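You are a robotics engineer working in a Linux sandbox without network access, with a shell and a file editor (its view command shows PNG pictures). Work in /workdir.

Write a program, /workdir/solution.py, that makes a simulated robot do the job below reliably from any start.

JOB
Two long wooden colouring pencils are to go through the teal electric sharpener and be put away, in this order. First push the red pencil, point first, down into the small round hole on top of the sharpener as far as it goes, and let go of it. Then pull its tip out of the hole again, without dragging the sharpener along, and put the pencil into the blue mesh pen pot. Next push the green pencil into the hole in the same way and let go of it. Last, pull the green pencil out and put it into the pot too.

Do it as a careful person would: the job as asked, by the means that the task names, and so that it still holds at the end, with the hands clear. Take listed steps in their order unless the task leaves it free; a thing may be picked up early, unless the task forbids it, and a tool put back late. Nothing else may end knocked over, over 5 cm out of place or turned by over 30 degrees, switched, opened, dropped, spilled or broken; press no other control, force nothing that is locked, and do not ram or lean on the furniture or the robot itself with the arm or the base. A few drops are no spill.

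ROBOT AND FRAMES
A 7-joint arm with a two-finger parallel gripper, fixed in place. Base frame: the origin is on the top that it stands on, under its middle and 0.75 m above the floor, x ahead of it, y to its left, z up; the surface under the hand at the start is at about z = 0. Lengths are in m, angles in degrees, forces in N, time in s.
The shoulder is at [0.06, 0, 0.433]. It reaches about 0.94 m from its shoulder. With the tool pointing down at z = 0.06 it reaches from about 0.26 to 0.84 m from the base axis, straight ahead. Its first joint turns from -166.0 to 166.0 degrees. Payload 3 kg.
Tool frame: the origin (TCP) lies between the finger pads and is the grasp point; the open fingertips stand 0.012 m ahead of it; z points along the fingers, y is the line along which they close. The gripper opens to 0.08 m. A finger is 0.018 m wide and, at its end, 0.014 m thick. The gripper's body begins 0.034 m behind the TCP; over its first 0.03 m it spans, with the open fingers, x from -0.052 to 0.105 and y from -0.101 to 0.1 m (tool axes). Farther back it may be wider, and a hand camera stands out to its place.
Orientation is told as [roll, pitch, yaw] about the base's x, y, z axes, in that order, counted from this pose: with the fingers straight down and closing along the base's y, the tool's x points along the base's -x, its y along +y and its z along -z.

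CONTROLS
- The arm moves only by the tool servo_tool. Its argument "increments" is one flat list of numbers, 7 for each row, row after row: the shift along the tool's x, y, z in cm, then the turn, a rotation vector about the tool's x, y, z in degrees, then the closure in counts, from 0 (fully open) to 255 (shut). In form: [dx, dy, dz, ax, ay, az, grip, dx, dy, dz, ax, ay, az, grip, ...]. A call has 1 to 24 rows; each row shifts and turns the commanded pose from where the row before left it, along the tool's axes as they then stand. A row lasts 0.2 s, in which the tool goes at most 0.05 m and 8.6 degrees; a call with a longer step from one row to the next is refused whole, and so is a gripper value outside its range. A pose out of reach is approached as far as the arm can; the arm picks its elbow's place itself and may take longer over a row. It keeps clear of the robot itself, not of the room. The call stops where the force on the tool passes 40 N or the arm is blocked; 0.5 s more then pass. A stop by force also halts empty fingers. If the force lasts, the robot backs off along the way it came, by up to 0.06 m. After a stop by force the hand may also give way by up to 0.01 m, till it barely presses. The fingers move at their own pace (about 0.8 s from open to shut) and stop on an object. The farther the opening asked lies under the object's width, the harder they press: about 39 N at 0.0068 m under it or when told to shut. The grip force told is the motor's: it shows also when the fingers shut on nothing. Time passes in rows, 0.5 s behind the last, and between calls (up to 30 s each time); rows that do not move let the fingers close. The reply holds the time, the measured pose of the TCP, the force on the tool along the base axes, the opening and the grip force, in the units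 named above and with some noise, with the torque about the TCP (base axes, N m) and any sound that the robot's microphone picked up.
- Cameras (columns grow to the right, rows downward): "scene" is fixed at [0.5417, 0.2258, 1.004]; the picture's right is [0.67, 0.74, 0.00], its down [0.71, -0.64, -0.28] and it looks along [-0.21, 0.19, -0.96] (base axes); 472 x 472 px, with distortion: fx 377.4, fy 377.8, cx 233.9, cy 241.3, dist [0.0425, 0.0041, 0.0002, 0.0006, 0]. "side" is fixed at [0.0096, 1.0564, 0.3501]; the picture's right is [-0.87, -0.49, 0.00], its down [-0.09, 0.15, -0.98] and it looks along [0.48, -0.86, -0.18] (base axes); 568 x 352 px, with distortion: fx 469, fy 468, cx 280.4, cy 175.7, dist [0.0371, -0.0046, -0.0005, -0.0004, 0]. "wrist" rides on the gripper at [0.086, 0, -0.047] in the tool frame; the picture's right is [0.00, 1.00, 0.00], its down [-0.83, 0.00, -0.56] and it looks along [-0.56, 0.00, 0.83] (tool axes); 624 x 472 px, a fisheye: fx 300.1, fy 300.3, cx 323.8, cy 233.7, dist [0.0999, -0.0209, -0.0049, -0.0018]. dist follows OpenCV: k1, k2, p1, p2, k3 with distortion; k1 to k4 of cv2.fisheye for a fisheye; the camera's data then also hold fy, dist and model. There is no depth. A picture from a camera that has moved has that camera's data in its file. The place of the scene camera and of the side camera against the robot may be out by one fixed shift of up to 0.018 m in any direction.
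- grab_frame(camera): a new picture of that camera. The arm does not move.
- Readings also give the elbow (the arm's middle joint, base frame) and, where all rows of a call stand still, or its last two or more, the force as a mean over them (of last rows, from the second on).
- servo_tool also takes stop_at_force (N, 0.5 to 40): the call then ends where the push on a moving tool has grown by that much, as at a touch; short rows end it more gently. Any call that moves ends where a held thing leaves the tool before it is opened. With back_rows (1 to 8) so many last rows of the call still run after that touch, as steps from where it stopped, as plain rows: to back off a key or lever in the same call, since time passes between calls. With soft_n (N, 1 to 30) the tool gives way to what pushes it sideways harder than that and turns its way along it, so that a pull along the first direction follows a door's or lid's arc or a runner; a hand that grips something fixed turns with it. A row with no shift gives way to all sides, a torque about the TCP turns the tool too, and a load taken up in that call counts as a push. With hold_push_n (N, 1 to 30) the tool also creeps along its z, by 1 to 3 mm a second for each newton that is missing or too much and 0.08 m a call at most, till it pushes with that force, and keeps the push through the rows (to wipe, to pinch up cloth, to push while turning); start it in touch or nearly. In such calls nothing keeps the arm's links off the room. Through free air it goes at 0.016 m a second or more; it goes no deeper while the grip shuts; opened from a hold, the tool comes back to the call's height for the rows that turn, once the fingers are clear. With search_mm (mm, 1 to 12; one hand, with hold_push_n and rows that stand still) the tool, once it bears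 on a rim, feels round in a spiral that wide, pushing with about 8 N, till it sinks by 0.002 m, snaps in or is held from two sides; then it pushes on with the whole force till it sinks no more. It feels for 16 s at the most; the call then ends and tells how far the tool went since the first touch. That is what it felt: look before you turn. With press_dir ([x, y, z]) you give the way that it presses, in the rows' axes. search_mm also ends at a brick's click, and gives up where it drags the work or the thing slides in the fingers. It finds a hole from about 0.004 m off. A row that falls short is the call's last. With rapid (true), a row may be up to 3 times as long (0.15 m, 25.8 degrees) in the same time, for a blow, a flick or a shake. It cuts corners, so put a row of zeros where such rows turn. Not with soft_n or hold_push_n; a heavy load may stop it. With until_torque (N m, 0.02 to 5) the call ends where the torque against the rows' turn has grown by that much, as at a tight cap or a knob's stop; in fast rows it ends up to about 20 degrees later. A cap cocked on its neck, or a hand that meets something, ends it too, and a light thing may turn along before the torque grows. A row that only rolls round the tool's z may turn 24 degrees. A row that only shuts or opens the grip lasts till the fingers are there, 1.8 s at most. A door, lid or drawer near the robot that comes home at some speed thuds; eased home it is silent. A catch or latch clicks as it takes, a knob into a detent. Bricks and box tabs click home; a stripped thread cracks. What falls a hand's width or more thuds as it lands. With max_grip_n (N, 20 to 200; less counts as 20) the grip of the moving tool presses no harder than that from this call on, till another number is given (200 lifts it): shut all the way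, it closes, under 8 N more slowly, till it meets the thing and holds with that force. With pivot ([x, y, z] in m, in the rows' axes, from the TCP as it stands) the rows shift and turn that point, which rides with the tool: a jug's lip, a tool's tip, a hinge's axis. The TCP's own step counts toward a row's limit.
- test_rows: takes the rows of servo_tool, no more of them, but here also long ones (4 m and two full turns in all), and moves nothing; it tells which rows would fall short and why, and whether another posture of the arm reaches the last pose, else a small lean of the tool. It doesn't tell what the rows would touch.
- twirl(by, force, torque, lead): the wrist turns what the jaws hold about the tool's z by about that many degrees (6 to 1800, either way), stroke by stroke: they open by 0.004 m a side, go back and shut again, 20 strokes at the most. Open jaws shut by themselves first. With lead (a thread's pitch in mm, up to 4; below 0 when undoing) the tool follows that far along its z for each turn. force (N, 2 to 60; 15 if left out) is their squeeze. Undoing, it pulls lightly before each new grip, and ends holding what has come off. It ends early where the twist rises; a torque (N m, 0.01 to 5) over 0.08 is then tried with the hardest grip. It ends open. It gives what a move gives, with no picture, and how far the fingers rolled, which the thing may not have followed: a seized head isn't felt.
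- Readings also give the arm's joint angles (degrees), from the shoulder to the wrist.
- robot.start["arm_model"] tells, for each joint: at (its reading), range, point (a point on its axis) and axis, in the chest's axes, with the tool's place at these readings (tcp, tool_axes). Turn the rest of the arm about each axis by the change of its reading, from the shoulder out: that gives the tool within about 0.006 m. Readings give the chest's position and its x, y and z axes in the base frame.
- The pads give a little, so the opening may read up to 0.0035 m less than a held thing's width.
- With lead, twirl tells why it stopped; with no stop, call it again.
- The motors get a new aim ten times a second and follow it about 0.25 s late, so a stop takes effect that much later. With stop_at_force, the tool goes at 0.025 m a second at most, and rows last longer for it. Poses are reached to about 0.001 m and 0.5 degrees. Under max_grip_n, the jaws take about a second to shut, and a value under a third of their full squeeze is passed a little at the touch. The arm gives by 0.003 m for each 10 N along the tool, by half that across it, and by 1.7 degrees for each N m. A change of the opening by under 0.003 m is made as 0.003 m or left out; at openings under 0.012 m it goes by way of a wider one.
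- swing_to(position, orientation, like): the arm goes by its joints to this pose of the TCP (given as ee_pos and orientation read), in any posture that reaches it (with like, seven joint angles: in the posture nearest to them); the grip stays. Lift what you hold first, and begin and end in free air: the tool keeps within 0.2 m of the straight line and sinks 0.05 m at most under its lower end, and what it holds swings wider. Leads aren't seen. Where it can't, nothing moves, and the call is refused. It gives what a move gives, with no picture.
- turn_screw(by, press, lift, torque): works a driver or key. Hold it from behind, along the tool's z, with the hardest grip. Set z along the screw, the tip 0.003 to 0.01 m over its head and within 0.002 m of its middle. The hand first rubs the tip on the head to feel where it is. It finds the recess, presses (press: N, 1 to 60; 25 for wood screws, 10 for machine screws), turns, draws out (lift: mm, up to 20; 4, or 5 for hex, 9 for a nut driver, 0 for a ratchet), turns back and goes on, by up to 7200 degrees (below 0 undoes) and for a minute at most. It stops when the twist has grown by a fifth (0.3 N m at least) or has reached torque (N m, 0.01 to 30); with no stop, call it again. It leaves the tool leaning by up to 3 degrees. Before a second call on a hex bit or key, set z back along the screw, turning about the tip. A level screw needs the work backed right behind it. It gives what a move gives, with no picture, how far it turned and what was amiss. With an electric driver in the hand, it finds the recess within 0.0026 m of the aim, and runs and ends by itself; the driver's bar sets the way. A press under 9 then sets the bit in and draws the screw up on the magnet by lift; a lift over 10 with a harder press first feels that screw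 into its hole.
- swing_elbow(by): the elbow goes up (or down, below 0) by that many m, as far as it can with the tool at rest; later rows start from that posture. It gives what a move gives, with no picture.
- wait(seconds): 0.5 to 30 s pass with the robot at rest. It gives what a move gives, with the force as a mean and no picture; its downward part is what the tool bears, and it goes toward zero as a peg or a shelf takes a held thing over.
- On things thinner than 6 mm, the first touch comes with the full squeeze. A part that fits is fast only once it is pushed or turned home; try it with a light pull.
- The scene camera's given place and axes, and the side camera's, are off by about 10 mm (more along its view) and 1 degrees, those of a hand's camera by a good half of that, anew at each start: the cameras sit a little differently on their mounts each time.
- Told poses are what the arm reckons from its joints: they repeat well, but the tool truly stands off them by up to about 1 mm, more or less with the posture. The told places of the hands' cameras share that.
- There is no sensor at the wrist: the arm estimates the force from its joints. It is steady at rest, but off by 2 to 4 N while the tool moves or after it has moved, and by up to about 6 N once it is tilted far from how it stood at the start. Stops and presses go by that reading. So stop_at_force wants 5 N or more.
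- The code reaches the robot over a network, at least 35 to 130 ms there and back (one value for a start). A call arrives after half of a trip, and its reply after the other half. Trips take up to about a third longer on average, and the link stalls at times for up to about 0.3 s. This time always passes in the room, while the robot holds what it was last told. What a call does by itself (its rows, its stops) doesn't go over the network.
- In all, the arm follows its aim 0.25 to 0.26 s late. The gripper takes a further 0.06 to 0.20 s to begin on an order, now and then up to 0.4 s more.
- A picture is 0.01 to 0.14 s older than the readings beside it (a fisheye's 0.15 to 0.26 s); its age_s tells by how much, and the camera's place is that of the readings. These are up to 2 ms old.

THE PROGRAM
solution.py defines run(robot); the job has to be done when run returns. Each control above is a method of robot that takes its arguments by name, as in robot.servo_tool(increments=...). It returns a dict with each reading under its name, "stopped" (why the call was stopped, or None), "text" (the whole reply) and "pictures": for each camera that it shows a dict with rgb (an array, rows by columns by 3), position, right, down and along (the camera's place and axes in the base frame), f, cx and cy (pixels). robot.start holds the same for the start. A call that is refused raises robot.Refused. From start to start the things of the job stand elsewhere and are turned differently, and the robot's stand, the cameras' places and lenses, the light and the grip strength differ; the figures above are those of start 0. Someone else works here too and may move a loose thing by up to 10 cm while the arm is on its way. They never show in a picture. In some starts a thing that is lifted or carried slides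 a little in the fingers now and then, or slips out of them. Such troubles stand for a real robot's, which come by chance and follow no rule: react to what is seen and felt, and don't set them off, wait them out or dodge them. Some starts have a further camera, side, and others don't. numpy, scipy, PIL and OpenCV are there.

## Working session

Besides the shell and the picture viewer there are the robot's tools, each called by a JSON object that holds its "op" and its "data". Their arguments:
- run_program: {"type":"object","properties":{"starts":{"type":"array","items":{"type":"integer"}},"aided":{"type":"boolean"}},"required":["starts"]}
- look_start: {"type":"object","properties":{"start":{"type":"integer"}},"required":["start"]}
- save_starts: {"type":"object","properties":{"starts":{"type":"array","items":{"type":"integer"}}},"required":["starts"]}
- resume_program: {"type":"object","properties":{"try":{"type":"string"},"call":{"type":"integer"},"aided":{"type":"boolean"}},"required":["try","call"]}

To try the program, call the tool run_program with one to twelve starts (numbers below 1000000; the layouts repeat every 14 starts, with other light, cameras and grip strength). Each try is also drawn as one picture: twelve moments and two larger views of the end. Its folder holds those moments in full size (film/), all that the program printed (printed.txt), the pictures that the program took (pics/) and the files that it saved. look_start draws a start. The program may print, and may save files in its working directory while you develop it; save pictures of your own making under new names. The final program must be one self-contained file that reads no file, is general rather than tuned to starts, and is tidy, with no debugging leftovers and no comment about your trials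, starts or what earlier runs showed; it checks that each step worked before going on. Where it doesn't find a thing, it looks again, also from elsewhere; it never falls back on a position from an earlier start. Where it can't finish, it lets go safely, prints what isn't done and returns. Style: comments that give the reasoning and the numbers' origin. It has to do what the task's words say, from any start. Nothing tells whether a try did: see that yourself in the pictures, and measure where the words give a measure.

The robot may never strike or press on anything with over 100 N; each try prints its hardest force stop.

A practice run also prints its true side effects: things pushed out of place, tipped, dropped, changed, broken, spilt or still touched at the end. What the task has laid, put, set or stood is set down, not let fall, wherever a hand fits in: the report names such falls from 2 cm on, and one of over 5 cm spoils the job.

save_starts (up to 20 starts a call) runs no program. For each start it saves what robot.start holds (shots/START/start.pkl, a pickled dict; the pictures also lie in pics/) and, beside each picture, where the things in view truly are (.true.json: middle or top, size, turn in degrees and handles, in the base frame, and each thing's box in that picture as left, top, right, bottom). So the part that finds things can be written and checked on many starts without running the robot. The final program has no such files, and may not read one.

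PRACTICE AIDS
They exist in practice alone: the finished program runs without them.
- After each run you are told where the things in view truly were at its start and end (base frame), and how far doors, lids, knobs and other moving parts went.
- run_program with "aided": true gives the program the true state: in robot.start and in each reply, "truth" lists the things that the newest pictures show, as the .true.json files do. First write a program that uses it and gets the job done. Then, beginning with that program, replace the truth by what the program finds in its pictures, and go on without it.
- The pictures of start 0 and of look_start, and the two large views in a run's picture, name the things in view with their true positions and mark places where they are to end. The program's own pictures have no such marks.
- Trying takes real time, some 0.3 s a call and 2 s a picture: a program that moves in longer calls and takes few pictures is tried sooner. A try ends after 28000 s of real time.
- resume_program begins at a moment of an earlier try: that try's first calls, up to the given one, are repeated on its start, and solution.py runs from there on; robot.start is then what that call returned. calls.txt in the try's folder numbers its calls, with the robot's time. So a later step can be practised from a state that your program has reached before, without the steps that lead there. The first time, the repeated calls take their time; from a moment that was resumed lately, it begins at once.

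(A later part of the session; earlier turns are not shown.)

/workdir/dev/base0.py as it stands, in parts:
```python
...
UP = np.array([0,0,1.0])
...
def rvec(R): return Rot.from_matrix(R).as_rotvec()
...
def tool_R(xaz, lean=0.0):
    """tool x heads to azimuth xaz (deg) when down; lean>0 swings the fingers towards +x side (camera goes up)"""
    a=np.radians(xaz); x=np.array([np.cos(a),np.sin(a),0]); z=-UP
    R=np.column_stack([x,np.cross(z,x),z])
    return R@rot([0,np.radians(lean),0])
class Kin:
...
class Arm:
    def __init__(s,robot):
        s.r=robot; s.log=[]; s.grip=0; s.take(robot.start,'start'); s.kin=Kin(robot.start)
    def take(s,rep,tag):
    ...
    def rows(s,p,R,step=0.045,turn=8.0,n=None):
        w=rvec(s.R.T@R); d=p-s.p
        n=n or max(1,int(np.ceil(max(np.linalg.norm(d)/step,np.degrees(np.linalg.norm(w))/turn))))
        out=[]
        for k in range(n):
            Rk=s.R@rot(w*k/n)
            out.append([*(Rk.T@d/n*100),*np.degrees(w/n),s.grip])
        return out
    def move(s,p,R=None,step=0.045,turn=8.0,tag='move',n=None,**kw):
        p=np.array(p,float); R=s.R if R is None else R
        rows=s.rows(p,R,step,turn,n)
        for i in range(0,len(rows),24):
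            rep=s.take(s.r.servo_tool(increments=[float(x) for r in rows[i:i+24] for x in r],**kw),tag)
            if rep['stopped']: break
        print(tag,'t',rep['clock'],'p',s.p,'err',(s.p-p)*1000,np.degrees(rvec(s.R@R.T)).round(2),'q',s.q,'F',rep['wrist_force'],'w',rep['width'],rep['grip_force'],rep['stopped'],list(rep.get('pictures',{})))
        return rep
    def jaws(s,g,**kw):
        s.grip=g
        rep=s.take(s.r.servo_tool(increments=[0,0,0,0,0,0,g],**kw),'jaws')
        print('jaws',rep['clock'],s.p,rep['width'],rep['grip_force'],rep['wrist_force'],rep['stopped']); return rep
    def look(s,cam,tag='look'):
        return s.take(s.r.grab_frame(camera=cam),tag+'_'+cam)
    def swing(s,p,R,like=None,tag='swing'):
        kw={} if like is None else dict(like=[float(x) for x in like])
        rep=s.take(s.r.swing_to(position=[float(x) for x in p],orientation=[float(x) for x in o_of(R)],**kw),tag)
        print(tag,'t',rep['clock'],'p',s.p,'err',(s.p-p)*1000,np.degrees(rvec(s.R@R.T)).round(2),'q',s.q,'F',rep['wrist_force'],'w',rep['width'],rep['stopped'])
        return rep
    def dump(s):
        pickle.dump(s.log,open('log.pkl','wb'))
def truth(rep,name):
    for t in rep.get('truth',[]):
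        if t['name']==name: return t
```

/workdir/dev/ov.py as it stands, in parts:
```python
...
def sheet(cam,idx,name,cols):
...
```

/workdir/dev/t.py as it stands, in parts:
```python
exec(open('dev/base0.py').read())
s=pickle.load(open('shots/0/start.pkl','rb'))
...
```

```bash
cd /workdir; cat > dev/pr.sh <<'E'
#!/bin/bash
# print a run's log with truth lines shortened
sed -E "s/, \{'name': \"sharpener's.*//; s/'size': \[[^]]*\], //g" $1/printed.txt | cut -c1-260
E
chmod +x dev/pr.sh; dev/pr.sh runs/002_start0; ls runs/002_start0 runs/002_start0/pics | tr '\n' ' '
```

```text
move t 4.0 p [0.4    0.3494 0.3602] err [ 0.  -0.6  0.2] [-0.07  0.21  0.3 ] q [ 60.9  -5.1 -15.  135.6  -1.6  49.6 -88.3] F [1.3, 1.2, -1.7] w 0.08 0.0 None []
taken
move t 5.5 p [0.5    0.3505 0.3009] err [0.  0.5 0.9] [ 0.13  0.01 -0.16] q [ 64.4  13.9 -21.  123.5 -27.9  46.7 -70.8] F [3.6, 2.7, -2.5] w 0.08 0.0 None []
move t 8.8 p [0.5    0.299  0.2998] err [ 0.  -1.  -0.2] [-0.19 -0.33 -0.03] q [ 60.7  22.5 -27.4 108.5   4.9  75.8 -14.2] F [0.4, -0.9, -0.3] w 0.08 0.0 None []
move t 10.3 p [0.5025 0.2107 0.19  ] err [-0.5  0.7  0. ] [ 0.06  0.2  -0.08] q [ 55.8  28.4 -28.6 120.5   7.   58.7 -22.6] F [1.2, -1.6, 0.5] w 0.08 0.1 None []
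move t 13.6 p [0.5937 0.3396 0.1998] err [ 0.3048 -1.0048 -0.2   ] [ 0.35 -0.35 -0.  ] q [  30.4   33.8   -0.1  105.9   17.1   44.2 -117.4] F [-0.6, -1.7, -0.5] w 0.0398 0.1 None []
move t 15.1 p [0.5932 0.3414 0.0613] err [-0.1952  0.7952  1.3   ] [-0.07  0.21 -0.06] q [  29.7   51.3    1.5   99.1   18.8   34.3 -120.2] F [2.6, -0.4, -1.2] w 0.0398 0.1 None []
move t 16.2 p [0.5926 0.3398 0.0246] err [-0.7952 -0.8048 -0.4   ] [-0.14  0.28 -0.04] q [  29.1   56.4    2.2   96.2   18.6   32.1 -120.7] F [1.2, 1.5, -2.2] w 0.0398 0.0 None []
move t 18.3 p [0.5926 0.3403 0.0142] err [-0.7952 -0.3048  9.2   ] [-0.14 -0.    0.02] q [  29.    57.9    2.4   95.3   18.3   31.3 -120.7] F [2.8, 0.1, -1.9] w 0.0398 0.1 stopped in row 7: the force on the tool changed by as much as was asked; the commanded p
clock: 18.3
ee_pos: [0.5926, 0.3403, 0.0142]
orientation: [0.1, -11.9, 135.0]
wrist_force: [2.8, 0.1, -1.9]
wrist_torque: [0.13, 0.31, 0.06]
width: 0.0398
grip_force: 0.1
joint angles: [29.0, 57.9, 2.4, 95.3, 18.3, 31.3, -120.7]
elbow: [0.331, 0.1541, 0.5311]
joints allow a turn about the tool's z of: [260.0, -130.0]
chest position: [-0.0002, 0.0001, 0.4331]
chest axes: [[1.0, 0.0, 0.0], [0.0, 1.0, 0.0], [0.0, 0.0, 1.0]]
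stopped in row 7: the force on the tool changed by as much as was asked; the commanded pose now lies on the row's line, as far along as the tool got
move t 19.2 p [0.594  0.3405 0.014 ] err [ 0.6048 -0.1048 -0.309 ] [ 0.07 -0.21  0.06] q [  28.8   58.     2.6   95.2   18.4   31.1 -121. ] F [2.1, 0.5, -3.3] w 0.0396 0.1 None []
jaws 20.7 [0.5942 0.3405 0.0141] 0.0067 38.9 [1.7, 0.5, -3.4] None
[{'name': 'blunt colouring pencil', 'centre': [0.569, 0.365, 0.004], 'yaw': -135.0, 'tilt': 90, 'foot_top_z': [0.0, 0.007]}
move t 22.7 p [0.5936 0.3412 0.2502] err [0.2048 0.5952 0.2   ] [-0.14 -0.   -0.18] q [  29.3   28.9    1.   105.4   14.5   49.7 -114.4] F [2.4, -0.5, -2.0] w 0.0067 38.8 None []
swing t 26.4 p [0.464  0.1869 0.2979] err [-0.3056  0.478  -0.1   ] [-0.15 -0.14 -0.24] q [ 41.4   7.6   7.8 148.3 -89.4  78.4 -24.7] F [2.9, -0.4, -2.3] w 0.0067 None
move t 27.3 p [0.4647 0.1856 0.2579] err [ 0.3944 -0.822  -0.1   ] [-0.15 -0.14  0.26] q [ 41.3  14.6   7.5 146.7 -91.7  79.  -19.3] F [1.4, 3.0, -3.0] w 0.0067 39.3 None []
[{'name': 'blunt colouring pencil', 'centre': [0.473, 0.179, 0.222], 'yaw': -127.0, 'tilt': 180, 'foot_top_z': [0.137, 0.308]}
move t 28.4 p [0.4638 0.1869 0.2418] err [-0.5056  0.478  -0.2   ] [0.31 0.27 0.04] q [ 41.3  17.3   7.5 145.7 -91.9  78.8 -17.5] F [4.0, 2.0, -3.4] w 0.0067 39.8 None []
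move t 31.7 p [0.4649 0.1867 0.2017] err [0.5944 0.278  8.7   ] [0.16 0.25 0.05] q [ 41.5  24.8   7.1 142.6 -93.3  79.8 -13.2] F [2.3, 1.0, -1.9] w 0.0067 39.2 stopped in row 13: the force on the tool changed by as much as was asked; the commanded pose now lie
clock: 31.7
ee_pos: [0.4649, 0.1867, 0.2017]
orientation: [0.1, 77.7, 143.7]
wrist_force: [2.3, 1.0, -1.9]
wrist_torque: [-0.25, -0.12, -0.03]
width: 0.0067
grip_force: 39.2
joint angles: [41.5, 24.8, 7.1, 142.6, -93.3, 79.8, -13.2]
elbow: [0.2082, 0.1448, 0.6851]
joints allow a turn about the tool's z of: [130.0, -190.0]
chest position: [-0.0002, 0.0001, 0.4331]
chest axes: [[1.0, 0.0, 0.0], [0.0, 1.0, 0.0], [0.0, 0.0, 1.0]]
stopped in row 13: the force on the tool changed by as much as was asked; the commanded pose now lies on the row's line, as far along as the tool got
[{'name': 'blunt colouring pencil', 'centre': [0.473, 0.18, 0.167], 'yaw': -127.0, 'tilt': 180, 'foot_top_z': [0.081, 0.252]}
clock: 33.4
ee_pos: [0.4648, 0.1867, 0.2017]
orientation: [0.1, 77.8, 143.7]
wrist_force: [2.2, 1.1, -2.2]
mean force: [2.25, 1.11, -2.15]
wrist_torque: [-0.28, -0.14, -0.03]
width: 0.0067
grip_force: 39.2
joint angles: [41.5, 24.8, 7.1, 142.6, -93.3, 79.8, -13.2]
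elbow: [0.2082, 0.1448, 0.6851]
chest position: [-0.0002, 0.0001, 0.4331]
chest axes: [[1.0, 0.0, 0.0], [0.0, 1.0, 0.0], [0.0, 0.0, 1.0]]
jaws 34.6 [0.4648 0.1867 0.2016] 0.0386 0.0 [2.4, 1.4, -3.2] None
[{'name': 'blunt colouring pencil', 'centre': [0.476, 0.179, 0.166], 'yaw': -127.0, 'tilt': 177, 'foot_top_z': [0.081, 0.252]}
move t 35.5 p [0.432  0.2105 0.2015] err [-0.6253  0.0348 -0.1   ] [-0.14 -0.15  0.05] q [ 44.7  25.3  10.3 142.7 -88.   82.8 -12.5] F [5.0, 2.4, -5.2] w 0.0386 0.0 None []
[{'name': 'blunt colouring pencil', 'centre': [0.476, 0.179, 0.166], 'yaw': -127.0, 'tilt': 177, 'foot_top_z': [0.081, 0.252]}
move t 36.5 p [0.4329 0.2103 0.2315] err [ 0.2747 -0.1652 -0.1   ] [-0.16 -0.01 -0.04] q [ 44.2  19.7  10.8 144.8 -86.9  82.3 -16. ] F [1.9, 1.6, -2.8] w 0.0386 0.1 None []
move t 37.7 p [0.4705 0.1821 0.2314] err [ 0.0694 -0.4411 -0.2   ] [-0.26 -0.18 -0.04] q [ 40.6  19.7   7.1 144.6 -93.3  79.3 -16.4] F [2.6, 2.2, -3.6] w 0.0386 0.0 None []
jaws 39.0 [0.4701 0.1823 0.2315] 0.0067 39.2 [2.8, 2.2, -2.5] None
move t 40.5 p [0.47   0.1826 0.2412] err [-0.1  0.3 -0.3] [ 0.09 -0.32  0.02] q [ 40.6  17.8   7.3 145.3 -92.9  79.1 -17.2] F [1.3, 1.8, -4.3] w 0.0067 39.0 None []
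move t 42.0 p [0.4702 0.1827 0.2517] err [0.2 0.1 0.5] [-0.21  0.03 -0.03] q [ 40.5  16.    7.4 145.9 -92.5  78.8 -18.9] F [1.1, 1.6, -3.5] w 0.0067 38.7 None []
move t 43.4 p [0.4705 0.1829 0.2608] err [ 0.3  0.2 -0.9] [ 0.06 -0.3   0.03] q [ 40.4  14.3   7.5 146.5 -92.3  78.6 -19.6] F [3.0, 3.0, -1.1] w 0.0067 38.7 None []
move t 44.8 p [0.47   0.1828 0.2708] err [-0.5 -0.1  0. ] [-0.02  0.51  0.08] q [ 40.1  12.2   7.6 147.1 -91.7  77.8 -21.7] F [1.5, 2.1, -4.7] w 0.0067 38.9 None []
move t 46.2 p [0.4709 0.1826 0.2804] err [ 0.9 -0.2 -0.4] [-0.05 -0.21  0.04] q [ 40.1  10.7   7.6 147.5 -91.6  78.1 -22.3] F [1.8, 1.4, -1.5] w 0.0067 39.2 None []
[{'name': 'blunt colouring pencil', 'centre': [0.477, 0.178, 0.215], 'yaw': -127.0, 'tilt': 177, 'foot_top_z': [0.13, 0.301]}
move t 48.9 p [0.6119 0.5788 0.3087] err [-0.1 -0.2  1.7] [ 0.15 -0.1  -0.18] q [  46.1   45.4   11.4   86.5 -111.7   59.7  -49.2] F [5.4, 1.8, -4.8] w 0.0067 39.0 None []
move t 50.7 p [0.6116 0.5788 0.1718] err [-0.4 -0.2 -0.2] [0.17 0.   0.11] q [  48.8   61.4    8.5   77.7 -116.3   61.2  -40.9] F [2.3, 1.9, -5.7] w 0.0067 39.1 None []
move t 53.2 p [0.6127 0.5794 0.1545] err [0.7 0.4 7.5] [0.12 0.   0.12] q [  49.2   64.     8.1   75.5 -116.6   61.2  -40.4] F [4.2, 1.6, -3.8] w 0.0067 38.9 stopped in row 9: the force on the tool changed by as much as was asked; the commanded pose now lies o
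[{'name': 'blunt colouring pencil', 'centre': [0.62, 0.579, 0.089], 'yaw': -89.0, 'tilt': 177, 'foot_top_z': [0.004, 0.175]}
jaws 54.5 [0.6121 0.5788 0.1542] 0.0386 0.1 [4.1, 1.0, -6.3] None
move t 55.8 p [0.5615 0.5777 0.2039] err [-0.6142  0.0933 -0.3   ] [-0.09 -0.5   0.04] q [  51.8   52.9    9.1   88.8 -113.9   65.4  -39.2] F [2.5, 2.6, -4.9] w 0.0386 0.1 None []
[{'name': 'blunt colouring pencil', 'centre': [0.625, 0.586, 0.074], 'yaw': -178.0, 'tilt': 145, 'foot_top_z': [0.002, 0.147]}
runs/002_start0: calls.txt film film.png log.pkl pics printed.txt solution.py  runs/002_start0/pics: 000_scene.json 000_scene.png 000_side.json 000_side.png 000_wrist.json 000_wrist.png 002_wrist.json 002_wrist.png 005_wrist.json 005_wrist.png 007_wrist.json 007_wrist.png 009_wrist.json 009_wrist.png 012_wrist.json 012_wrist.png 014_wrist.json 014_wrist.png 017_wrist.json 017_wrist.png 020_wrist.json 020_wrist.png 021_side.json 021_side.png 023_wrist.json 023_wrist.png 025_wrist.json 025_wrist.png 028_wrist.json 028_wrist.png 030_wrist.json 030_wrist.png 031_side.json 031_side.png 032_scene.json 032_scene.png 034_wrist.json 034_wrist.png 036_wrist.json 036_wrist.png 040_wrist.json 040_wrist.png 042_wrist.json 042_wrist.png 043_side.json 043_side.png 045_wrist.json 045_wrist.png 047_wrist.json 047_wrist.png 050_wrist.json 050_wrist.png 057_wrist.json 057_wrist.png 059_wrist.json 059_wrist.png 062_wrist.json 062_wrist.png 064_wrist.json 064_wrist.png 066_wrist.json 066_wrist.png 069_wrist.json 069_wrist.png 
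```

View /workdir/runs/002_start0/film.png

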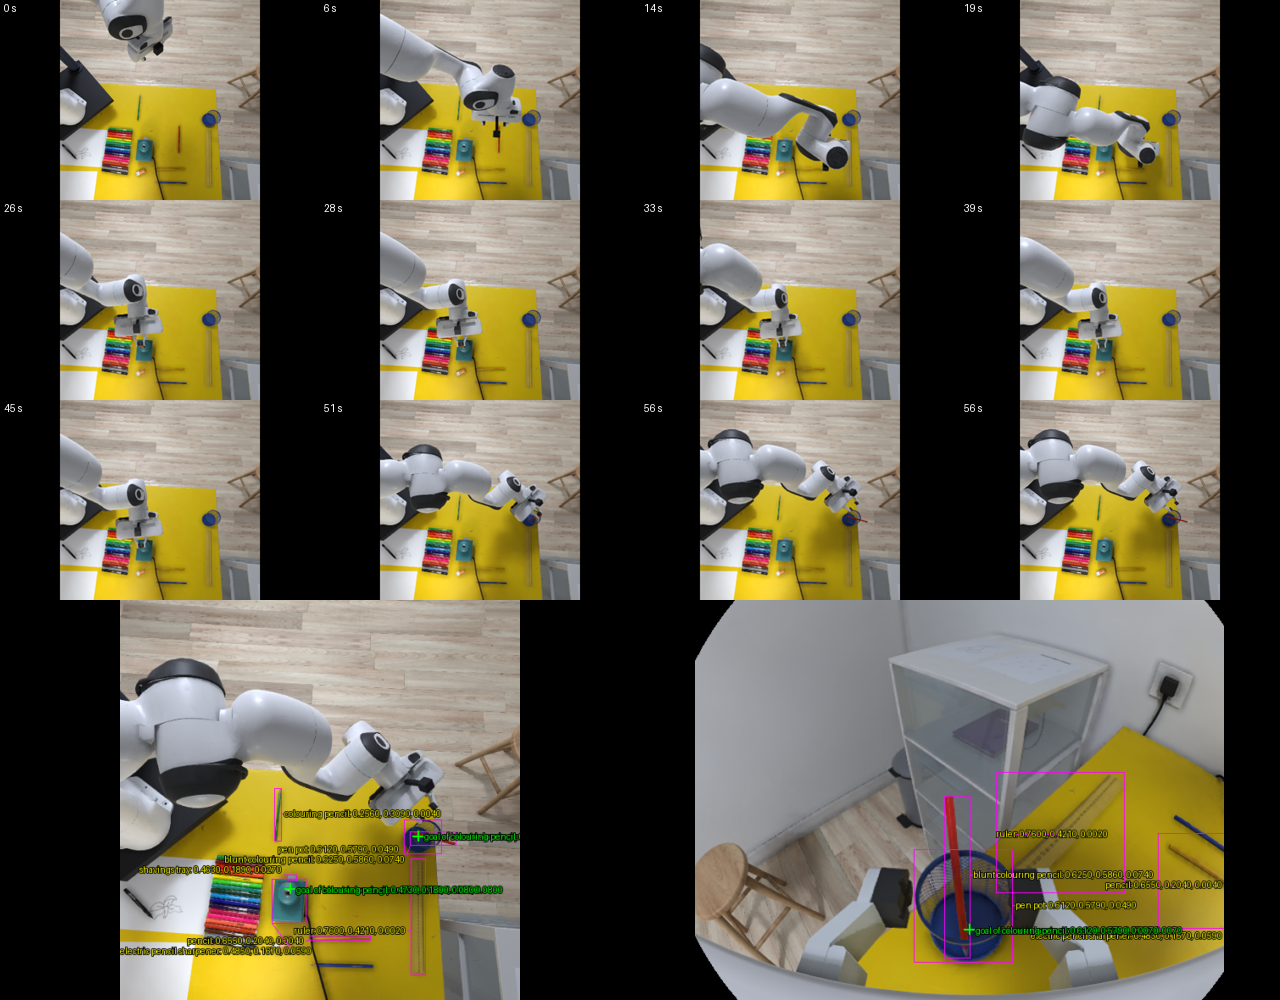

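```bash
cd /workdir; cat > dev/sheet.py <<'E'
import sys,cv2,numpy as np,glob
# sheet.py run cols scale idx...
run,cols,sc=sys.argv[1],int(sys.argv[2]),float(sys.argv[3])
ims=[]
for i in sys.argv[4:]:
    f=sorted(glob.glob(f'{run}/pics/{i}*.png'))[-1]
    im=cv2.resize(cv2.imread(f),None,fx=sc,fy=sc,interpolation=cv2.INTER_AREA if sc<1 else cv2.INTER_CUBIC); cv2.putText(im,i,(5,20),0,0.7,(0,0,255),2); ims.append(im)
H=max(i.shape[0] for i in ims);W=max(i.shape[1] for i in ims)
out=np.zeros(((len(ims)+cols-1)//cols*H,cols*W,3),np.uint8)
for k,im in enumerate(ims): out[k//cols*H:k//cols*H+im.shape[0],k%cols*W:k%cols*W+im.shape[1]]=im
cv2.imwrite('dev/s.png',out)
E
python3 dev/sheet.py runs/002_start0 3 1 002 005 009 014 023 030 034 042 047
```

```text
(no output)
```

View /workdir/dev/s.png

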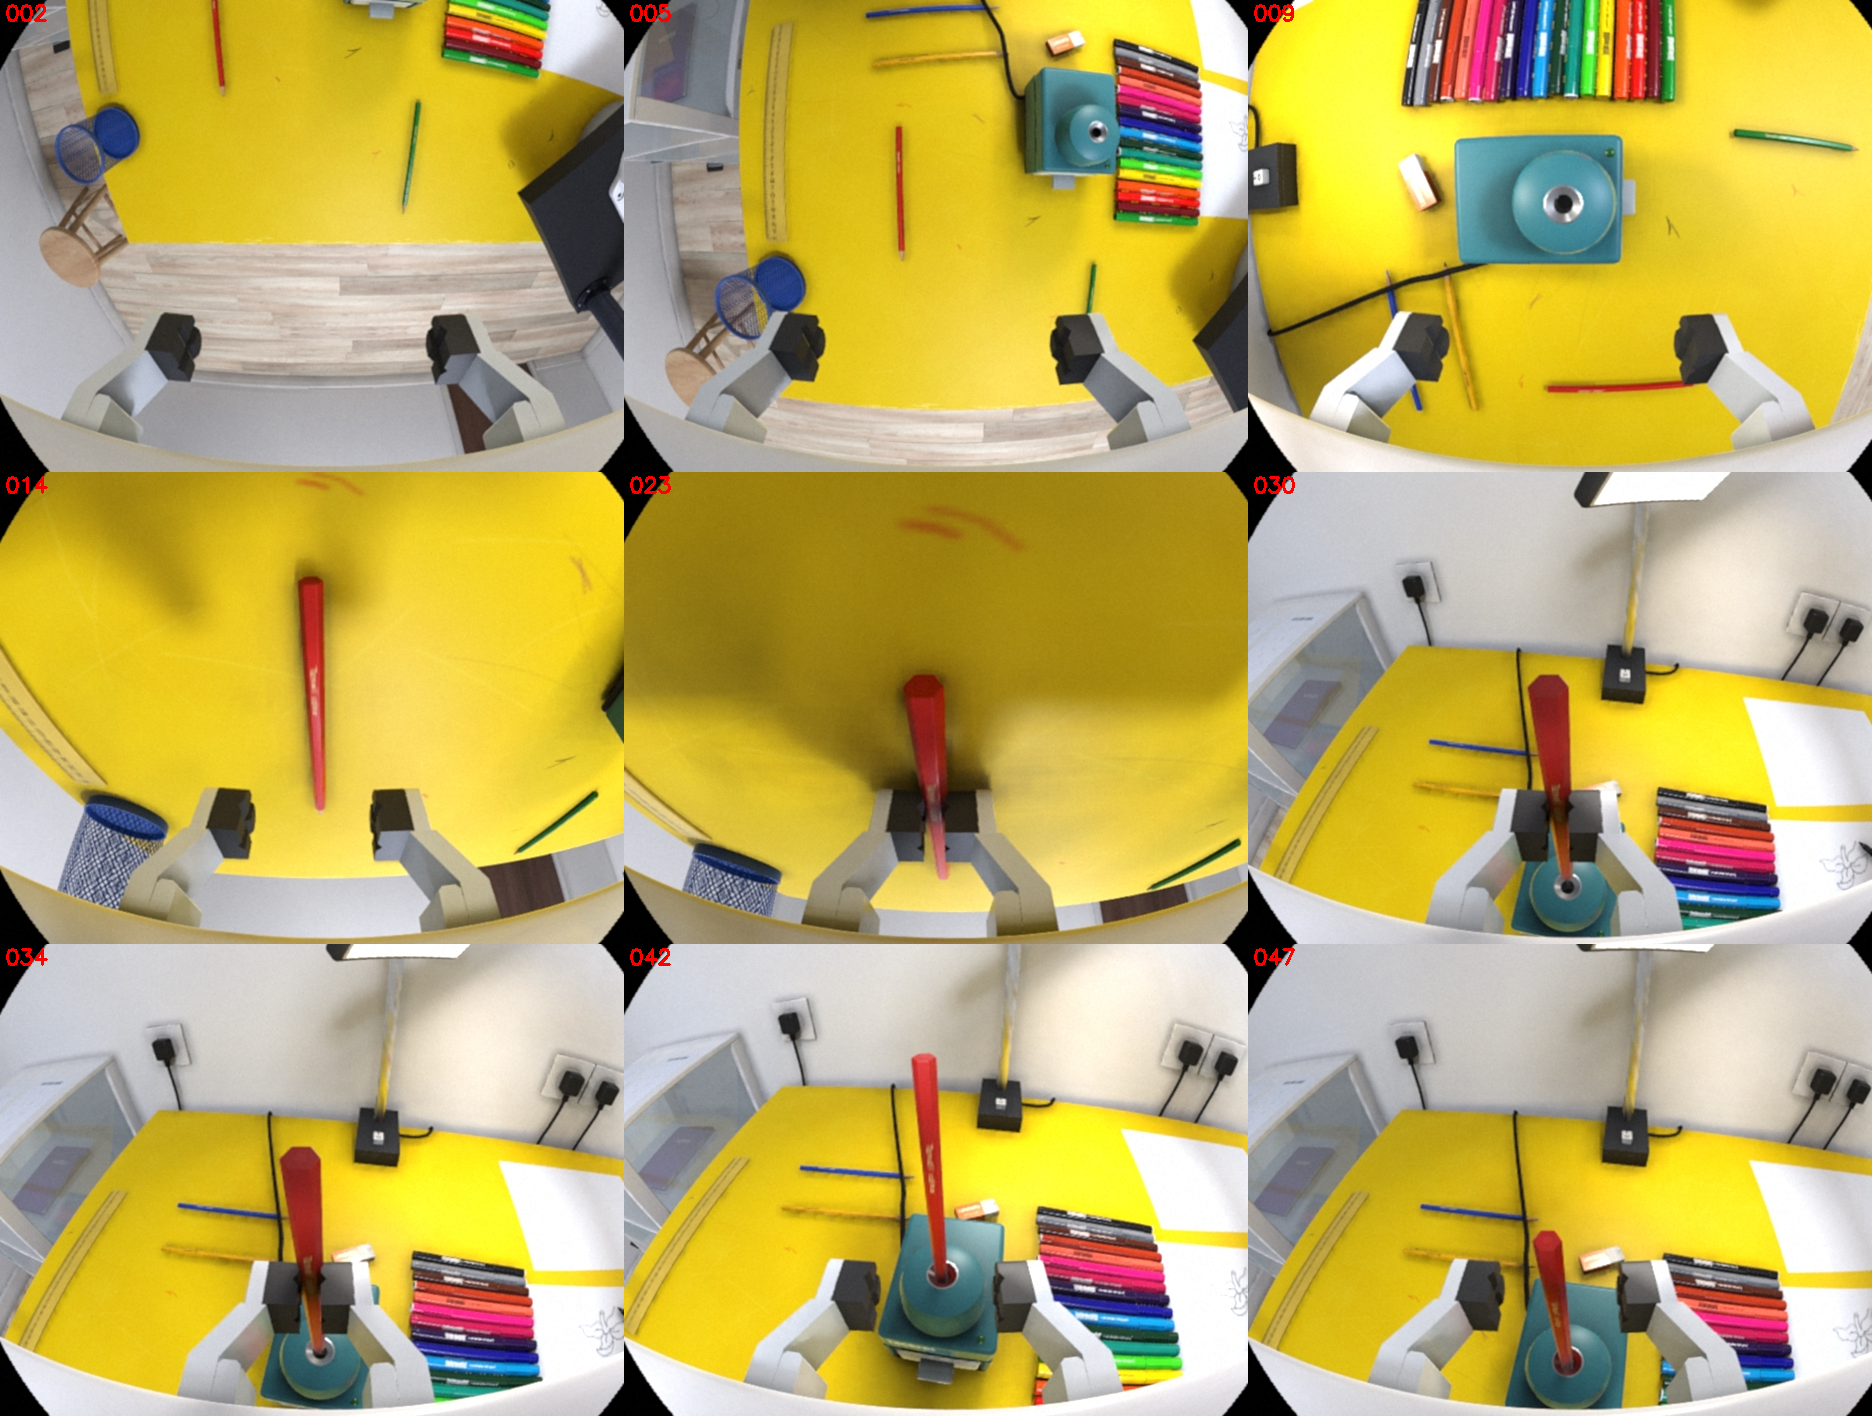

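```bash
cd /workdir; python3 - <<'E'
import cv2,numpy as np
P='runs/002_start0/pics/'
def c(n,x,y,w,h,s): return cv2.resize(cv2.imread(P+n+'.png')[y:y+h,x:x+w],None,fx=s,fy=s,interpolation=cv2.INTER_CUBIC)
a=np.hstack([c('009_wrist',255,140,120,120,4),c('030_wrist',255,340,120,120,4),c('025_wrist',255,340,120,120,4)])
b=np.hstack([c('005_wrist',415,80,120,120,4),c('031_side',210,110,160,160,3),c('021_side',130,160,160,160,3)])
cv2.imwrite('dev/s.png',np.vstack([a,b]))
E
```

```text
(no output)
```

View /workdir/dev/s.png

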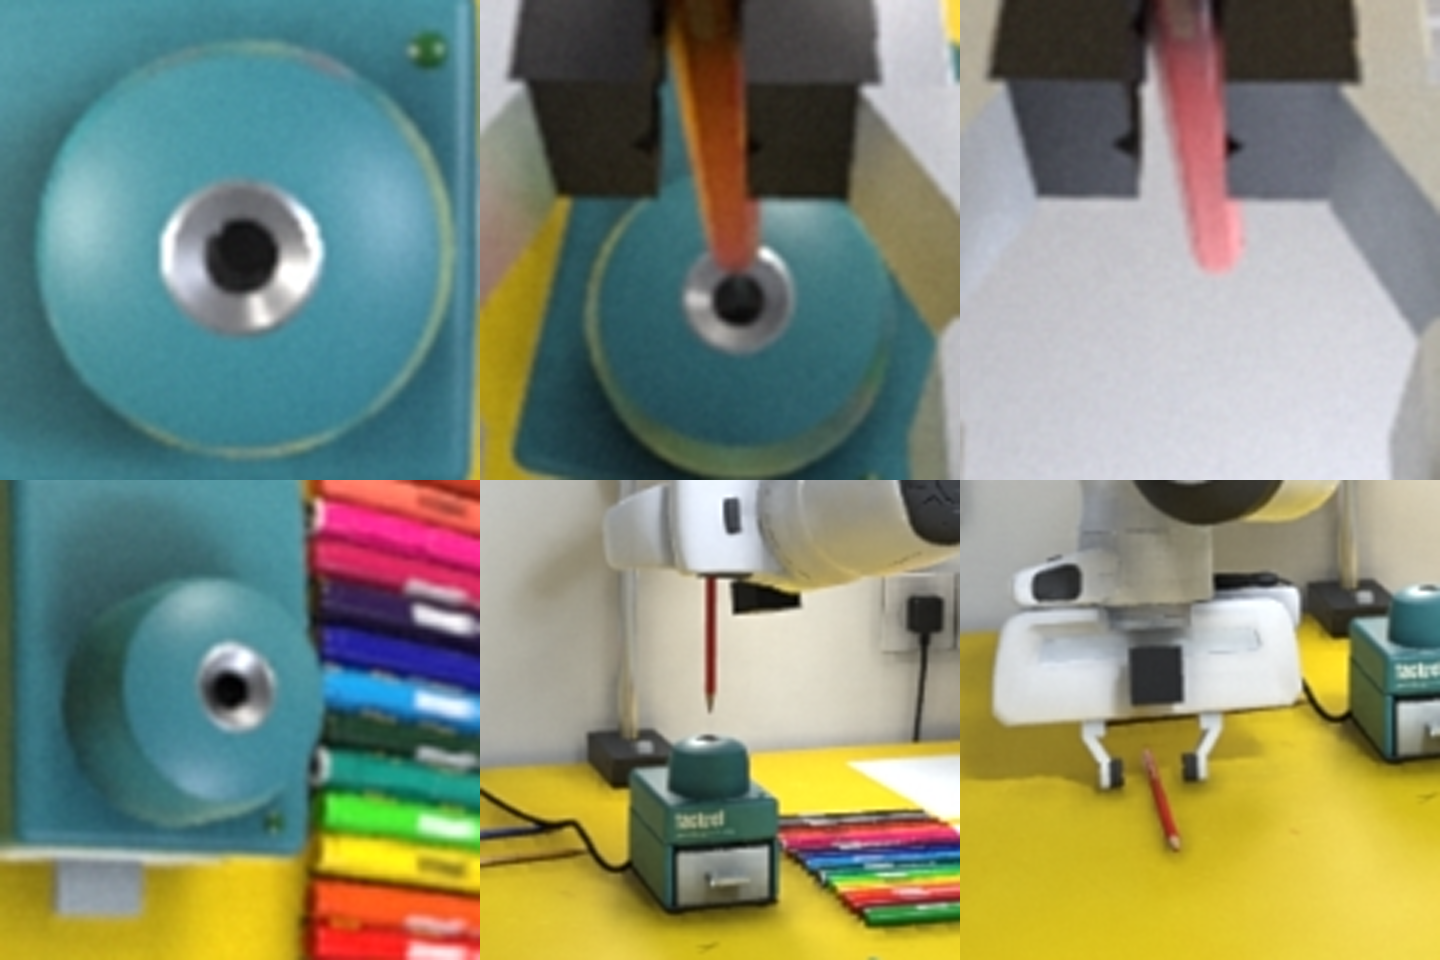

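```bash
cd /workdir; python3 - <<'E'
s=open('dev/base0.py').read()
s=s.replace("s.kin=Kin(robot.start)","s.kin=Kin(robot.start); s.ap,s.aR=s.p,s.R")
s=s.replace("w=rvec(s.R.T@R); d=p-s.p","w=rvec(s.aR.T@R); d=p-s.ap").replace("Rk=s.R@rot","Rk=s.aR@rot")
s=s.replace("R=s.R if R is None else R","R=s.aR if R is None else R")
s=s.replace("        for i in range(0,len(rows),24):","        if not kw: rows.append([0,0,0,0,0,0,s.grip])\n        for i in range(0,len(rows),24):")
s=s.replace("            if rep['stopped']: break\n","            if rep['stopped']: break\n        s.ap,s.aR=(s.p,s.R) if rep['stopped'] else (p,R)\n")
s=s.replace("**kw),tag)\n        print(tag,'t',rep['clock'],'p',s.p,'err',(s.p-p)*1000,np.degrees(rvec(s.R@R.T)).round(2),'q',s.q,'F',rep['wrist_force'],'w',rep['width'],rep['stopped'])","**kw),tag); s.ap,s.aR=np.array(p),R\n        print(tag,'t',rep['clock'],'p',s.p,'err',(s.p-p)*1000,np.degrees(rvec(s.R@R.T)).round(2),'q',s.q,'F',rep['wrist_force'],'w',rep['width'],rep['stopped'])")
s=s.replace("    def look(s,cam,tag='look'):\n","    def look(s,cam,tag='look'):\n        time.sleep(0.15)\n")
open('dev/base0.py','w').write(s)
E
cat > dev/x2.py <<'E'
def run(robot):
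    A=Arm(robot)
    try: go(A,robot)
    finally: A.dump()
def go(A,robot):
    T=lambda n: (lambda t: np.array(t.get('centre',t.get('top'))))(next(truth(r,n) for _,r in A.log[::-1] if truth(r,n)))
    def view(cxy,z,off,lean,tag):
        az=np.degrees(np.arctan2(cxy[1],cxy[0]-0.06)); R=tool_R(az+180+off,lean)
        c=R@[0.086,0,-0.047]
        A.move([cxy[0]-c[0],cxy[1]-c[1],z],R); A.look('wrist',tag)
    def inhand(n):
        t=truth(A.rep,n)
        if t: print('   INHAND',(A.R.T@(np.array(t['centre'])-A.p)*1000).round(1),t['tilt'],'tool tilt',np.degrees(np.arccos(-A.R[2,2])).round(1),A.rep['width'])
    A.move([*A.p[:2],0.45])
    c=np.array([0.48,0.33])
    view(c+[0.02,0.12],0.45,-50,30,'s')
    view(c+[-0.15,-0.10],0.45,20,5,'s')
    view(c+[0.08,-0.08],0.45,110,30,'s'); A.look('scene','s')
    hole=T("sharpener's mouth")
    view(hole[:2]+[-0.08,0.10],0.27,30,15,'s')
    for name,ln in (('colouring pencil',0.175),):
        d=np.array([-1,1,0])/2**.5; th=12; R=tool_R(-45,-th)
        for z in (0.2,0.09):
            g=T(name)+d*(ln/2-0.115)
            A.move([*g[:2],z],tool_R(-45,20 if z>0.1 else -th)); A.look('wrist','hover')
        g=T(name)+d*(ln/2-0.115)
        A.grip=150
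        A.move([*g[:2],0.022],R)
        A.move([*g[:2],0.005],R,stop_at_force=6,step=0.002)
        A.move(A.p+UP*0.0005,R)
        A.jaws(255); A.look('wrist','grip'); inhand(name)
        A.move([*g[:2],0.1],R); A.look('wrist','lift'); inhand(name)
        A.move([*g[:2],0.3],R); A.look('wrist','lift'); inhand(name)
        hole=T("sharpener's mouth")
        az0=np.degrees(np.arctan2(hole[1],hole[0]-0.06))
        R=tool_R(az0-70,90-th)
        f=np.array([np.cos(np.radians(az0-70)),np.sin(np.radians(az0-70)),0])
        p=np.array([*hole[:2],0.118+0.115])-f*0.011
        A.swing(p+UP*0.05-f*0.1,R,[az0+20,30,0,120,-90,77,-25]); A.look('wrist','swung'); inhand(name)
        hole=T("sharpener's mouth"); p=np.array([*hole[:2],0.118+0.115])-f*0.011
        A.move(p+UP*0.025-f*0.04+R[:,1]*0.03,R); A.look('wrist','side'); inhand(name)
        A.move(p+UP*0.015,R); A.look('wrist','over'); inhand(name)
        A.move(p-UP*0.05,R,stop_at_force=8,step=0.004); A.look('wrist','in'); inhand(name); print('tip',truth(A.rep,name))
        A.jaws(110); p=A.p.copy()
        A.move(p-f*0.04+UP*0.03,R); A.look('wrist','stand'); print('tip',truth(A.rep,name))
        A.move(p+f*0.007+UP*0.03,R); A.look('wrist','stand')
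        A.jaws(255); A.look('wrist','regrip'); inhand(name)
        A.move(A.p+UP*0.05,R,step=0.005); A.look('wrist','out'); inhand(name)
        pot=T('pen pot')
        az0=np.degrees(np.arctan2(pot[1],pot[0]-0.06))
        R=tool_R(az0-50,90-th)
        f=np.array([np.cos(np.radians(az0-50)),np.sin(np.radians(az0-50)),0])
        A.move(np.array([*pot[:2],0.3])-f*0.09,R); A.look('wrist','pot'); inhand(name)
        pot=T('pen pot')
        A.move(np.array([*pot[:2],0.28])-f*0.004,R); A.look('wrist','pot'); inhand(name)
        R=tool_R(az0-50,90-th-22)
        p=np.array([*pot[:2],0.004+0.145*np.cos(np.radians(22))])+f*(-0.02+0.145*np.sin(np.radians(22))-0.004)
        A.move(p+UP*0.02,R,step=0.015,turn=3)
        A.move(p-UP*0.01,R,stop_at_force=6,step=0.003); A.look('wrist','potin'); inhand(name)
        A.jaws(190)
        A.move(A.p-R[:,2]*0.05+UP*0.02,R); A.grip=0
        A.move(A.p+UP*0.06,R); A.look('wrist','end'); print(truth(A.rep,name))
E
cat dev/base0.py dev/x2.py > solution.py
```

```text
(no output)
```

{"op": "run_program", "data": {"starts": [1,2,3,4,5,6,7,8,9,10,11,12], "aided": true}}

```text
start 1: the program crashed; ended at 22 s after 19 calls; force stops 0; side effects: pencil green is still touched; picture: runs/003_start1/film.png
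truly, at the start (base frame, m): blunt colouring pencil middle [0.604, 0.329, 0.004], turned -135.0 degrees; sharpener's mouth top [0.495, 0.14, 0.08], turned -87.0 degrees; pen pot middle [0.518, 0.547, 0.049], turned 9.0 degrees; colouring pencil middle [0.292, 0.274, 0.004], turned -135.0 degrees; left lamp head middle [0.694, -0.116, 0.332], turned to 0.0 degrees (shut 0.0, open -35.0); electric pencil sharpener middle [0.513, 0.141, 0.059], turned -87.0 degrees; shavings tray middle [0.482, 0.139, 0.027], turned -87.0 degrees; felt pen cap middle [0.428, 0.071, 0.006], turned -49.0 degrees; magenta felt pen cap middle [0.487, 0.012, 0.006], turned -50.0 degrees; sky felt pen middle [0.411, 0.021, 0.006], turned -49.0 degrees; forest felt pen middle [0.4, 0.029, 0.006], turned -49.0 degrees; lime felt pen middle [0.381, 0.049, 0.006], turned -49.0 degrees; navy felt pen middle [0.42, 0.011, 0.006], turned 41.0 degrees; felt pen middle [0.372, 0.059, 0.006], turned -48.0 degrees; felt pen middle [0.432, 0.0, 0.006], turned -49.0 degrees; felt pen middle [0.362, 0.071, 0.006], turned -48.0 degrees
truly, at the end (base frame, m): blunt colouring pencil middle [0.604, 0.329, 0.004], turned -135.0 degrees; sharpener's mouth top [0.495, 0.14, 0.08], turned -87.0 degrees; pen pot middle [0.518, 0.547, 0.049], turned 9.0 degrees; colouring pencil middle [0.292, 0.274, 0.004], turned -135.0 degrees; left table drawer middle [0.38, 0.256, -0.095], slid to 0.0 (shut 0.0, open 0.32); felt pen middle [0.333, 0.101, 0.006], turned -48.0 degrees; wine felt pen middle [0.341, 0.09, 0.006], turned 42.0 degrees; felt pen middle [0.352, 0.081, 0.006], turned -48.0 degrees; felt pen middle [0.362, 0.071, 0.006], turned -48.0 degrees; felt pen cap middle [0.29, 0.062, 0.006], turned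 -48.0 degrees; felt pen middle [0.372, 0.059, 0.006], turned -48.0 degrees; wine felt pen cap middle [0.299, 0.051, 0.006], turned 42.0 degrees; shavings tray middle [0.482, 0.139, 0.027], turned -87.0 degrees; lime felt pen middle [0.381, 0.049, 0.006], turned -49.0 degrees; felt pen cap middle [0.309, 0.042, 0.006], turned -48.0 degrees; felt pen cap middle [0.428, 0.071, 0.006], turned -49.0 degrees
truly, parts that move: left lamp head turns from 0 (shut) to -35 (open) degrees: 0 at the start, 0 to 0 on the way, 0 at the end; left table drawer slides from 0 (shut) to 320 (open) mm: 0 at the start, 0 to 0 on the way, 0 at the end
.3  14.2  57.   11.8 105.1  45.4] F [0.4, -3.6, -0.8] w 0.08 0.0 None []
move t 6.2 p [0.3697 0.3003 0.4503] err [-0.5617 -0.6486  0.3   ] [-0.17  0.1   0.17] q [ 25.9 -18.9  17.3 134.1   4.1  69.  -20.2] F [-0.5, -0.3, -0.5] w 0.08 0.1 None []
move t 9.2 p [0.5229 0.2851 0.4508] err [-0.0819  0.0509  0.8   ] [ 0.13  0.01 -0.12] q [ 24.5  -3.1  15.2 122.2 -33.3  61.4 -80.3] F [-1.2, 0.4, 0.6] w 0.08 0.0 None []
move t 12.3 p [0.4462 0.3035 0.2705] err [ 0.185  -0.2621  0.5   ] [-0.18  0.09 -0.16] q [ 24.9  11.4  15.2 127.9 -10.9  55.7 -16.4] F [0.8, -1.8, -0.1] w 0.08 0.1 None []
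move t 15.1 p [0.311  0.2541 0.2002] err [-0.4454 -0.4546  0.2   ] [0.07 0.21 0.07] q [ 28.1   0.6  19.7 159.4 -45.2  28.7 -45.7] F [0.3, 1.5, 0.3] w 0.08 0.1 None []
move t 16.8 p [0.3117 0.2539 0.0903] err [ 0.2546 -0.6546  0.3   ] [-0.28 -0.   -0.16] q [  3.7  30.6  23.8 154.9 -40.7   1.2 -69.3] F [-1.3, -2.7, -0.9] w 0.08 0.2 None []
move t 18.1 p [0.3117 0.2542 0.0218] err [ 0.2546 -0.3546 -0.2   ] [-0.14 -0.   -0.08] q [ 20.4  43.    7.7 147.8 -42.2  -8.9 -67. ] F [0.2, -1.2, -0.9] w 0.033 0.0 None []
move t 20.0 p [0.311  0.2541 0.014 ] err [-0.4454 -0.4546  9.    ] [-0.21 -0.07 -0.08] q [ 21.8  44.4   6.5 147.  -41.9  -9.9 -67. ] F [-0.3, -2.1, 1.6] w 0.033 0.1 stopped in row 6: the force on the tool changed by as much as was asked; the commanded pose now lies on the row's line, as far along as the tool got []
move t 20.9 p [0.3114 0.254  0.0148] err [ 0.4 -0.1  0.3] [ 0.28 -0.14 -0.06] q [ 21.5  44.4   6.5 147.2 -42.1 -10.5 -67.2] F [-0.1, -1.8, 1.5] w 0.033 0.1 None []
jaws 22.0 [0.3115 0.2543 0.0144] 0.007 30.3 [0.1, -1.3, 1.3] None
Traceback (most recent call last):
  File "solution.py", line 91, in run
    try: go(A,robot)
         ~~^^^^^^^^^
  File "solution.py", line 119, in go
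    A.jaws(255); A.look('wrist','grip'); inhand(name)
                                         ~~~~~~^^^^^^
  File "solution.py", line 101, in inhand
    if t: print('   INHAND',(A.R.T@(np.array(t['centre'])-A.p)*1000).round(1),t['tilt'],'tool tilt',np.degrees(np.arccos(-A.R[2,2])).round(1),A.rep['width'])
                                                                                                                                              ~~~~~^^^^^^^^^
KeyError: 'width'

start 2: the program crashed; ended at 23 s after 19 calls; force stops 0; side effects: pencil green is still touched; picture: runs/003_start2/film.png
truly, at the start (base frame, m): blunt colouring pencil middle [0.604, 0.4, 0.004], turned -135.0 degrees; sharpener's mouth top [0.539, 0.198, 0.08], turned 58.0 degrees; pen pot middle [0.638, 0.607, 0.049], turned -89.0 degrees; colouring pencil middle [0.292, 0.345, 0.004], turned -135.0 degrees; left lamp head middle [0.694, -0.045, 0.332], turned to 0.0 degrees (shut 0.0, open -35.0); electric pencil sharpener middle [0.524, 0.207, 0.059], turned 58.0 degrees; shavings tray middle [0.55, 0.191, 0.027], turned 58.0 degrees; felt pen cap middle [0.427, 0.142, 0.006], turned -49.0 degrees; magenta felt pen cap middle [0.487, 0.082, 0.006], turned -50.0 degrees; sky felt pen middle [0.411, 0.092, 0.006], turned -49.0 degrees; navy felt pen middle [0.42, 0.082, 0.006], turned 41.0 degrees; forest felt pen middle [0.4, 0.1, 0.006], turned -49.0 degrees; felt pen middle [0.432, 0.071, 0.006], turned -49.0 degrees; raspberry felt pen middle [0.442, 0.062, 0.006], turned -50.0 degrees; lime felt pen middle [0.381, 0.12, 0.006], turned -49.0 degrees; felt pen middle [0.372, 0.13, 0.006], turned -48.0 degrees
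truly, at the end (base frame, m): blunt colouring pencil middle [0.604, 0.4, 0.004], turned -135.0 degrees; sharpener's mouth top [0.539, 0.198, 0.08], turned 58.0 degrees; pen pot middle [0.638, 0.607, 0.049], turned -89.0 degrees; colouring pencil middle [0.292, 0.345, 0.004], turned -135.0 degrees; felt pen middle [0.333, 0.171, 0.006], turned -48.0 degrees; wine felt pen middle [0.341, 0.16, 0.006], turned 42.0 degrees; felt pen middle [0.352, 0.151, 0.006], turned -48.0 degrees; felt pen middle [0.362, 0.142, 0.006], turned -48.0 degrees; felt pen cap middle [0.29, 0.133, 0.006], turned -48.0 degrees; felt pen middle [0.372, 0.13, 0.006], turned -48.0 degrees; wine felt pen cap middle [0.299, 0.122, 0.006], turned 42.0 degrees; lime felt pen middle [0.381, 0.12, 0.006], turned -49.0 degrees; felt pen cap middle [0.427, 0.142, 0.006], turned -49.0 degrees; felt pen cap middle [0.319, 0.104, 0.006], turned -48.0 degrees; felt pen cap middle [0.329, 0.092, 0.006], turned -48.0 degrees; felt pen middle [0.384, 0.104, 0.006], turned -49.0 degrees
truly, parts that move: left lamp head turns from 0 (shut) to -35 (open) degrees: 0 at the start, 0 to 0 on the way, 0 at the end
0.3  12.6  56.8  12.7 105.4  45.3] F [0.3, 1.9, 0.2] w 0.08 0.0 None []
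move t 6.3 p [0.3704 0.3007 0.4496] err [ 0.1383 -0.2486 -0.4   ] [ 0.22 -0.01 -0.13] q [ 27.5 -18.8  15.7 134.2   3.9  68.6 -19.7] F [0.4, 1.0, -1.7] w 0.08 0.1 None []
move t 9.3 p [0.5231 0.2846 0.4502] err [ 0.1181 -0.4491  0.2   ] [-0.   -0.   -0.17] q [ 26.1  -3.   13.6 122.2 -33.6  61.6 -80.1] F [-0.8, 1.1, -2.2] w 0.08 0.1 None []
move t 12.3 p [0.4873 0.3627 0.2698] err [ 0.3161 -0.4494 -0.2   ] [-0.41  0.07 -0.33] q [ 29.2  21.7  13.8 112.5 -12.9  61.1 -16. ] F [0.4, 1.2, -0.1] w 0.08 0.0 None []
move t 15.1 p [0.3113 0.3249 0.2004] err [-0.1454 -0.6546  0.4   ] [-0.27  0.13  0.1 ] q [ 34.1   8.1  21.2 148.6 -41.8  35.2 -43. ] F [1.9, -0.4, -0.4] w 0.08 0.1 None []
move t 16.8 p [0.3112 0.3247 0.0901] err [-0.2454 -0.8546  0.1   ] [-0.14 -0.14 -0.  ] q [ 11.7  33.6  26.4 147.6 -34.4   4.7 -66.3] F [-0.2, 1.8, 0.8] w 0.08 0.1 None []
move t 18.7 p [0.3114 0.3243 0.0218] err [-0.0454 -1.2546 -0.2   ] [-0.21  0.07  0.14] q [ 23.3  44.8  14.1 141.  -37.2  -2.9 -64.3] F [-0.2, 0.8, 0.0] w 0.0325 0.1 None []
move t 20.6 p [0.3125 0.3248 0.0142] err [ 1.0546 -0.7546  9.2   ] [-0.21  0.07  0.04] q [ 24.2  46.2  13.2 140.  -37.3  -3.6 -64.2] F [1.3, -0.5, 1.1] w 0.0325 0.0 stopped in row 6: the force on the tool changed by as much as was asked; the commanded pose now lies on the row's line, as far along as the tool got []
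move t 21.5 p [0.3123 0.3247 0.0142] err [-0.2 -0.1 -0.5] [ 0.21 -0.21  0.14] q [ 24.6  46.2  12.7 140.2 -37.4  -4.4 -64.2] F [1.7, 0.0, 0.5] w 0.0325 0.3 None []
jaws 22.7 [0.312  0.325  0.0141] 0.0068 35.0 [0.9, 0.3, -0.8] None
Traceback (most recent call last):
  File "solution.py", line 91, in run
    try: go(A,robot)
         ~~^^^^^^^^^
  File "solution.py", line 119, in go
    A.jaws(255); A.look('wrist','grip'); inhand(name)
                                         ~~~~~~^^^^^^
  File "solution.py", line 101, in inhand
    if t: print('   INHAND',(A.R.T@(np.array(t['centre'])-A.p)*1000).round(1),t['tilt'],'tool tilt',np.degrees(np.arccos(-A.R[2,2])).round(1),A.rep['width'])
                                                                                                                                              ~~~~~^^^^^^^^^
KeyError: 'width'

start 3: the program crashed; ended at 23 s after 19 calls; force stops 0; side effects: pencil green is still touched; picture: runs/003_start3/film.png
truly, at the start (base frame, m): blunt colouring pencil middle [0.604, 0.4, 0.004], turned -135.0 degrees; sharpener's mouth top [0.549, 0.251, 0.08], turned 126.0 degrees; pen pot middle [0.641, 0.609, 0.049], turned -174.0 degrees; colouring pencil middle [0.292, 0.345, 0.004], turned -135.0 degrees; felt pen middle [0.333, 0.171, 0.006], turned -48.0 degrees; wine felt pen middle [0.341, 0.16, 0.006], turned 42.0 degrees; felt pen middle [0.352, 0.151, 0.006], turned -48.0 degrees; felt pen cap middle [0.29, 0.133, 0.006], turned -48.0 degrees; felt pen middle [0.362, 0.142, 0.006], turned -48.0 degrees; wine felt pen cap middle [0.299, 0.122, 0.006], turned 42.0 degrees; felt pen cap middle [0.309, 0.113, 0.006], turned -48.0 degrees; felt pen middle [0.372, 0.13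, 0.006], turned -48.0 degrees; electric pencil sharpener middle [0.535, 0.24, 0.059], turned 126.0 degrees; felt pen cap middle [0.319, 0.104, 0.006], turned -48.0 degrees; lime felt pen middle [0.381, 0.12, 0.006], turned -49.0 degrees; felt pen cap middle [0.427, 0.142, 0.006], turned -49.0 degrees
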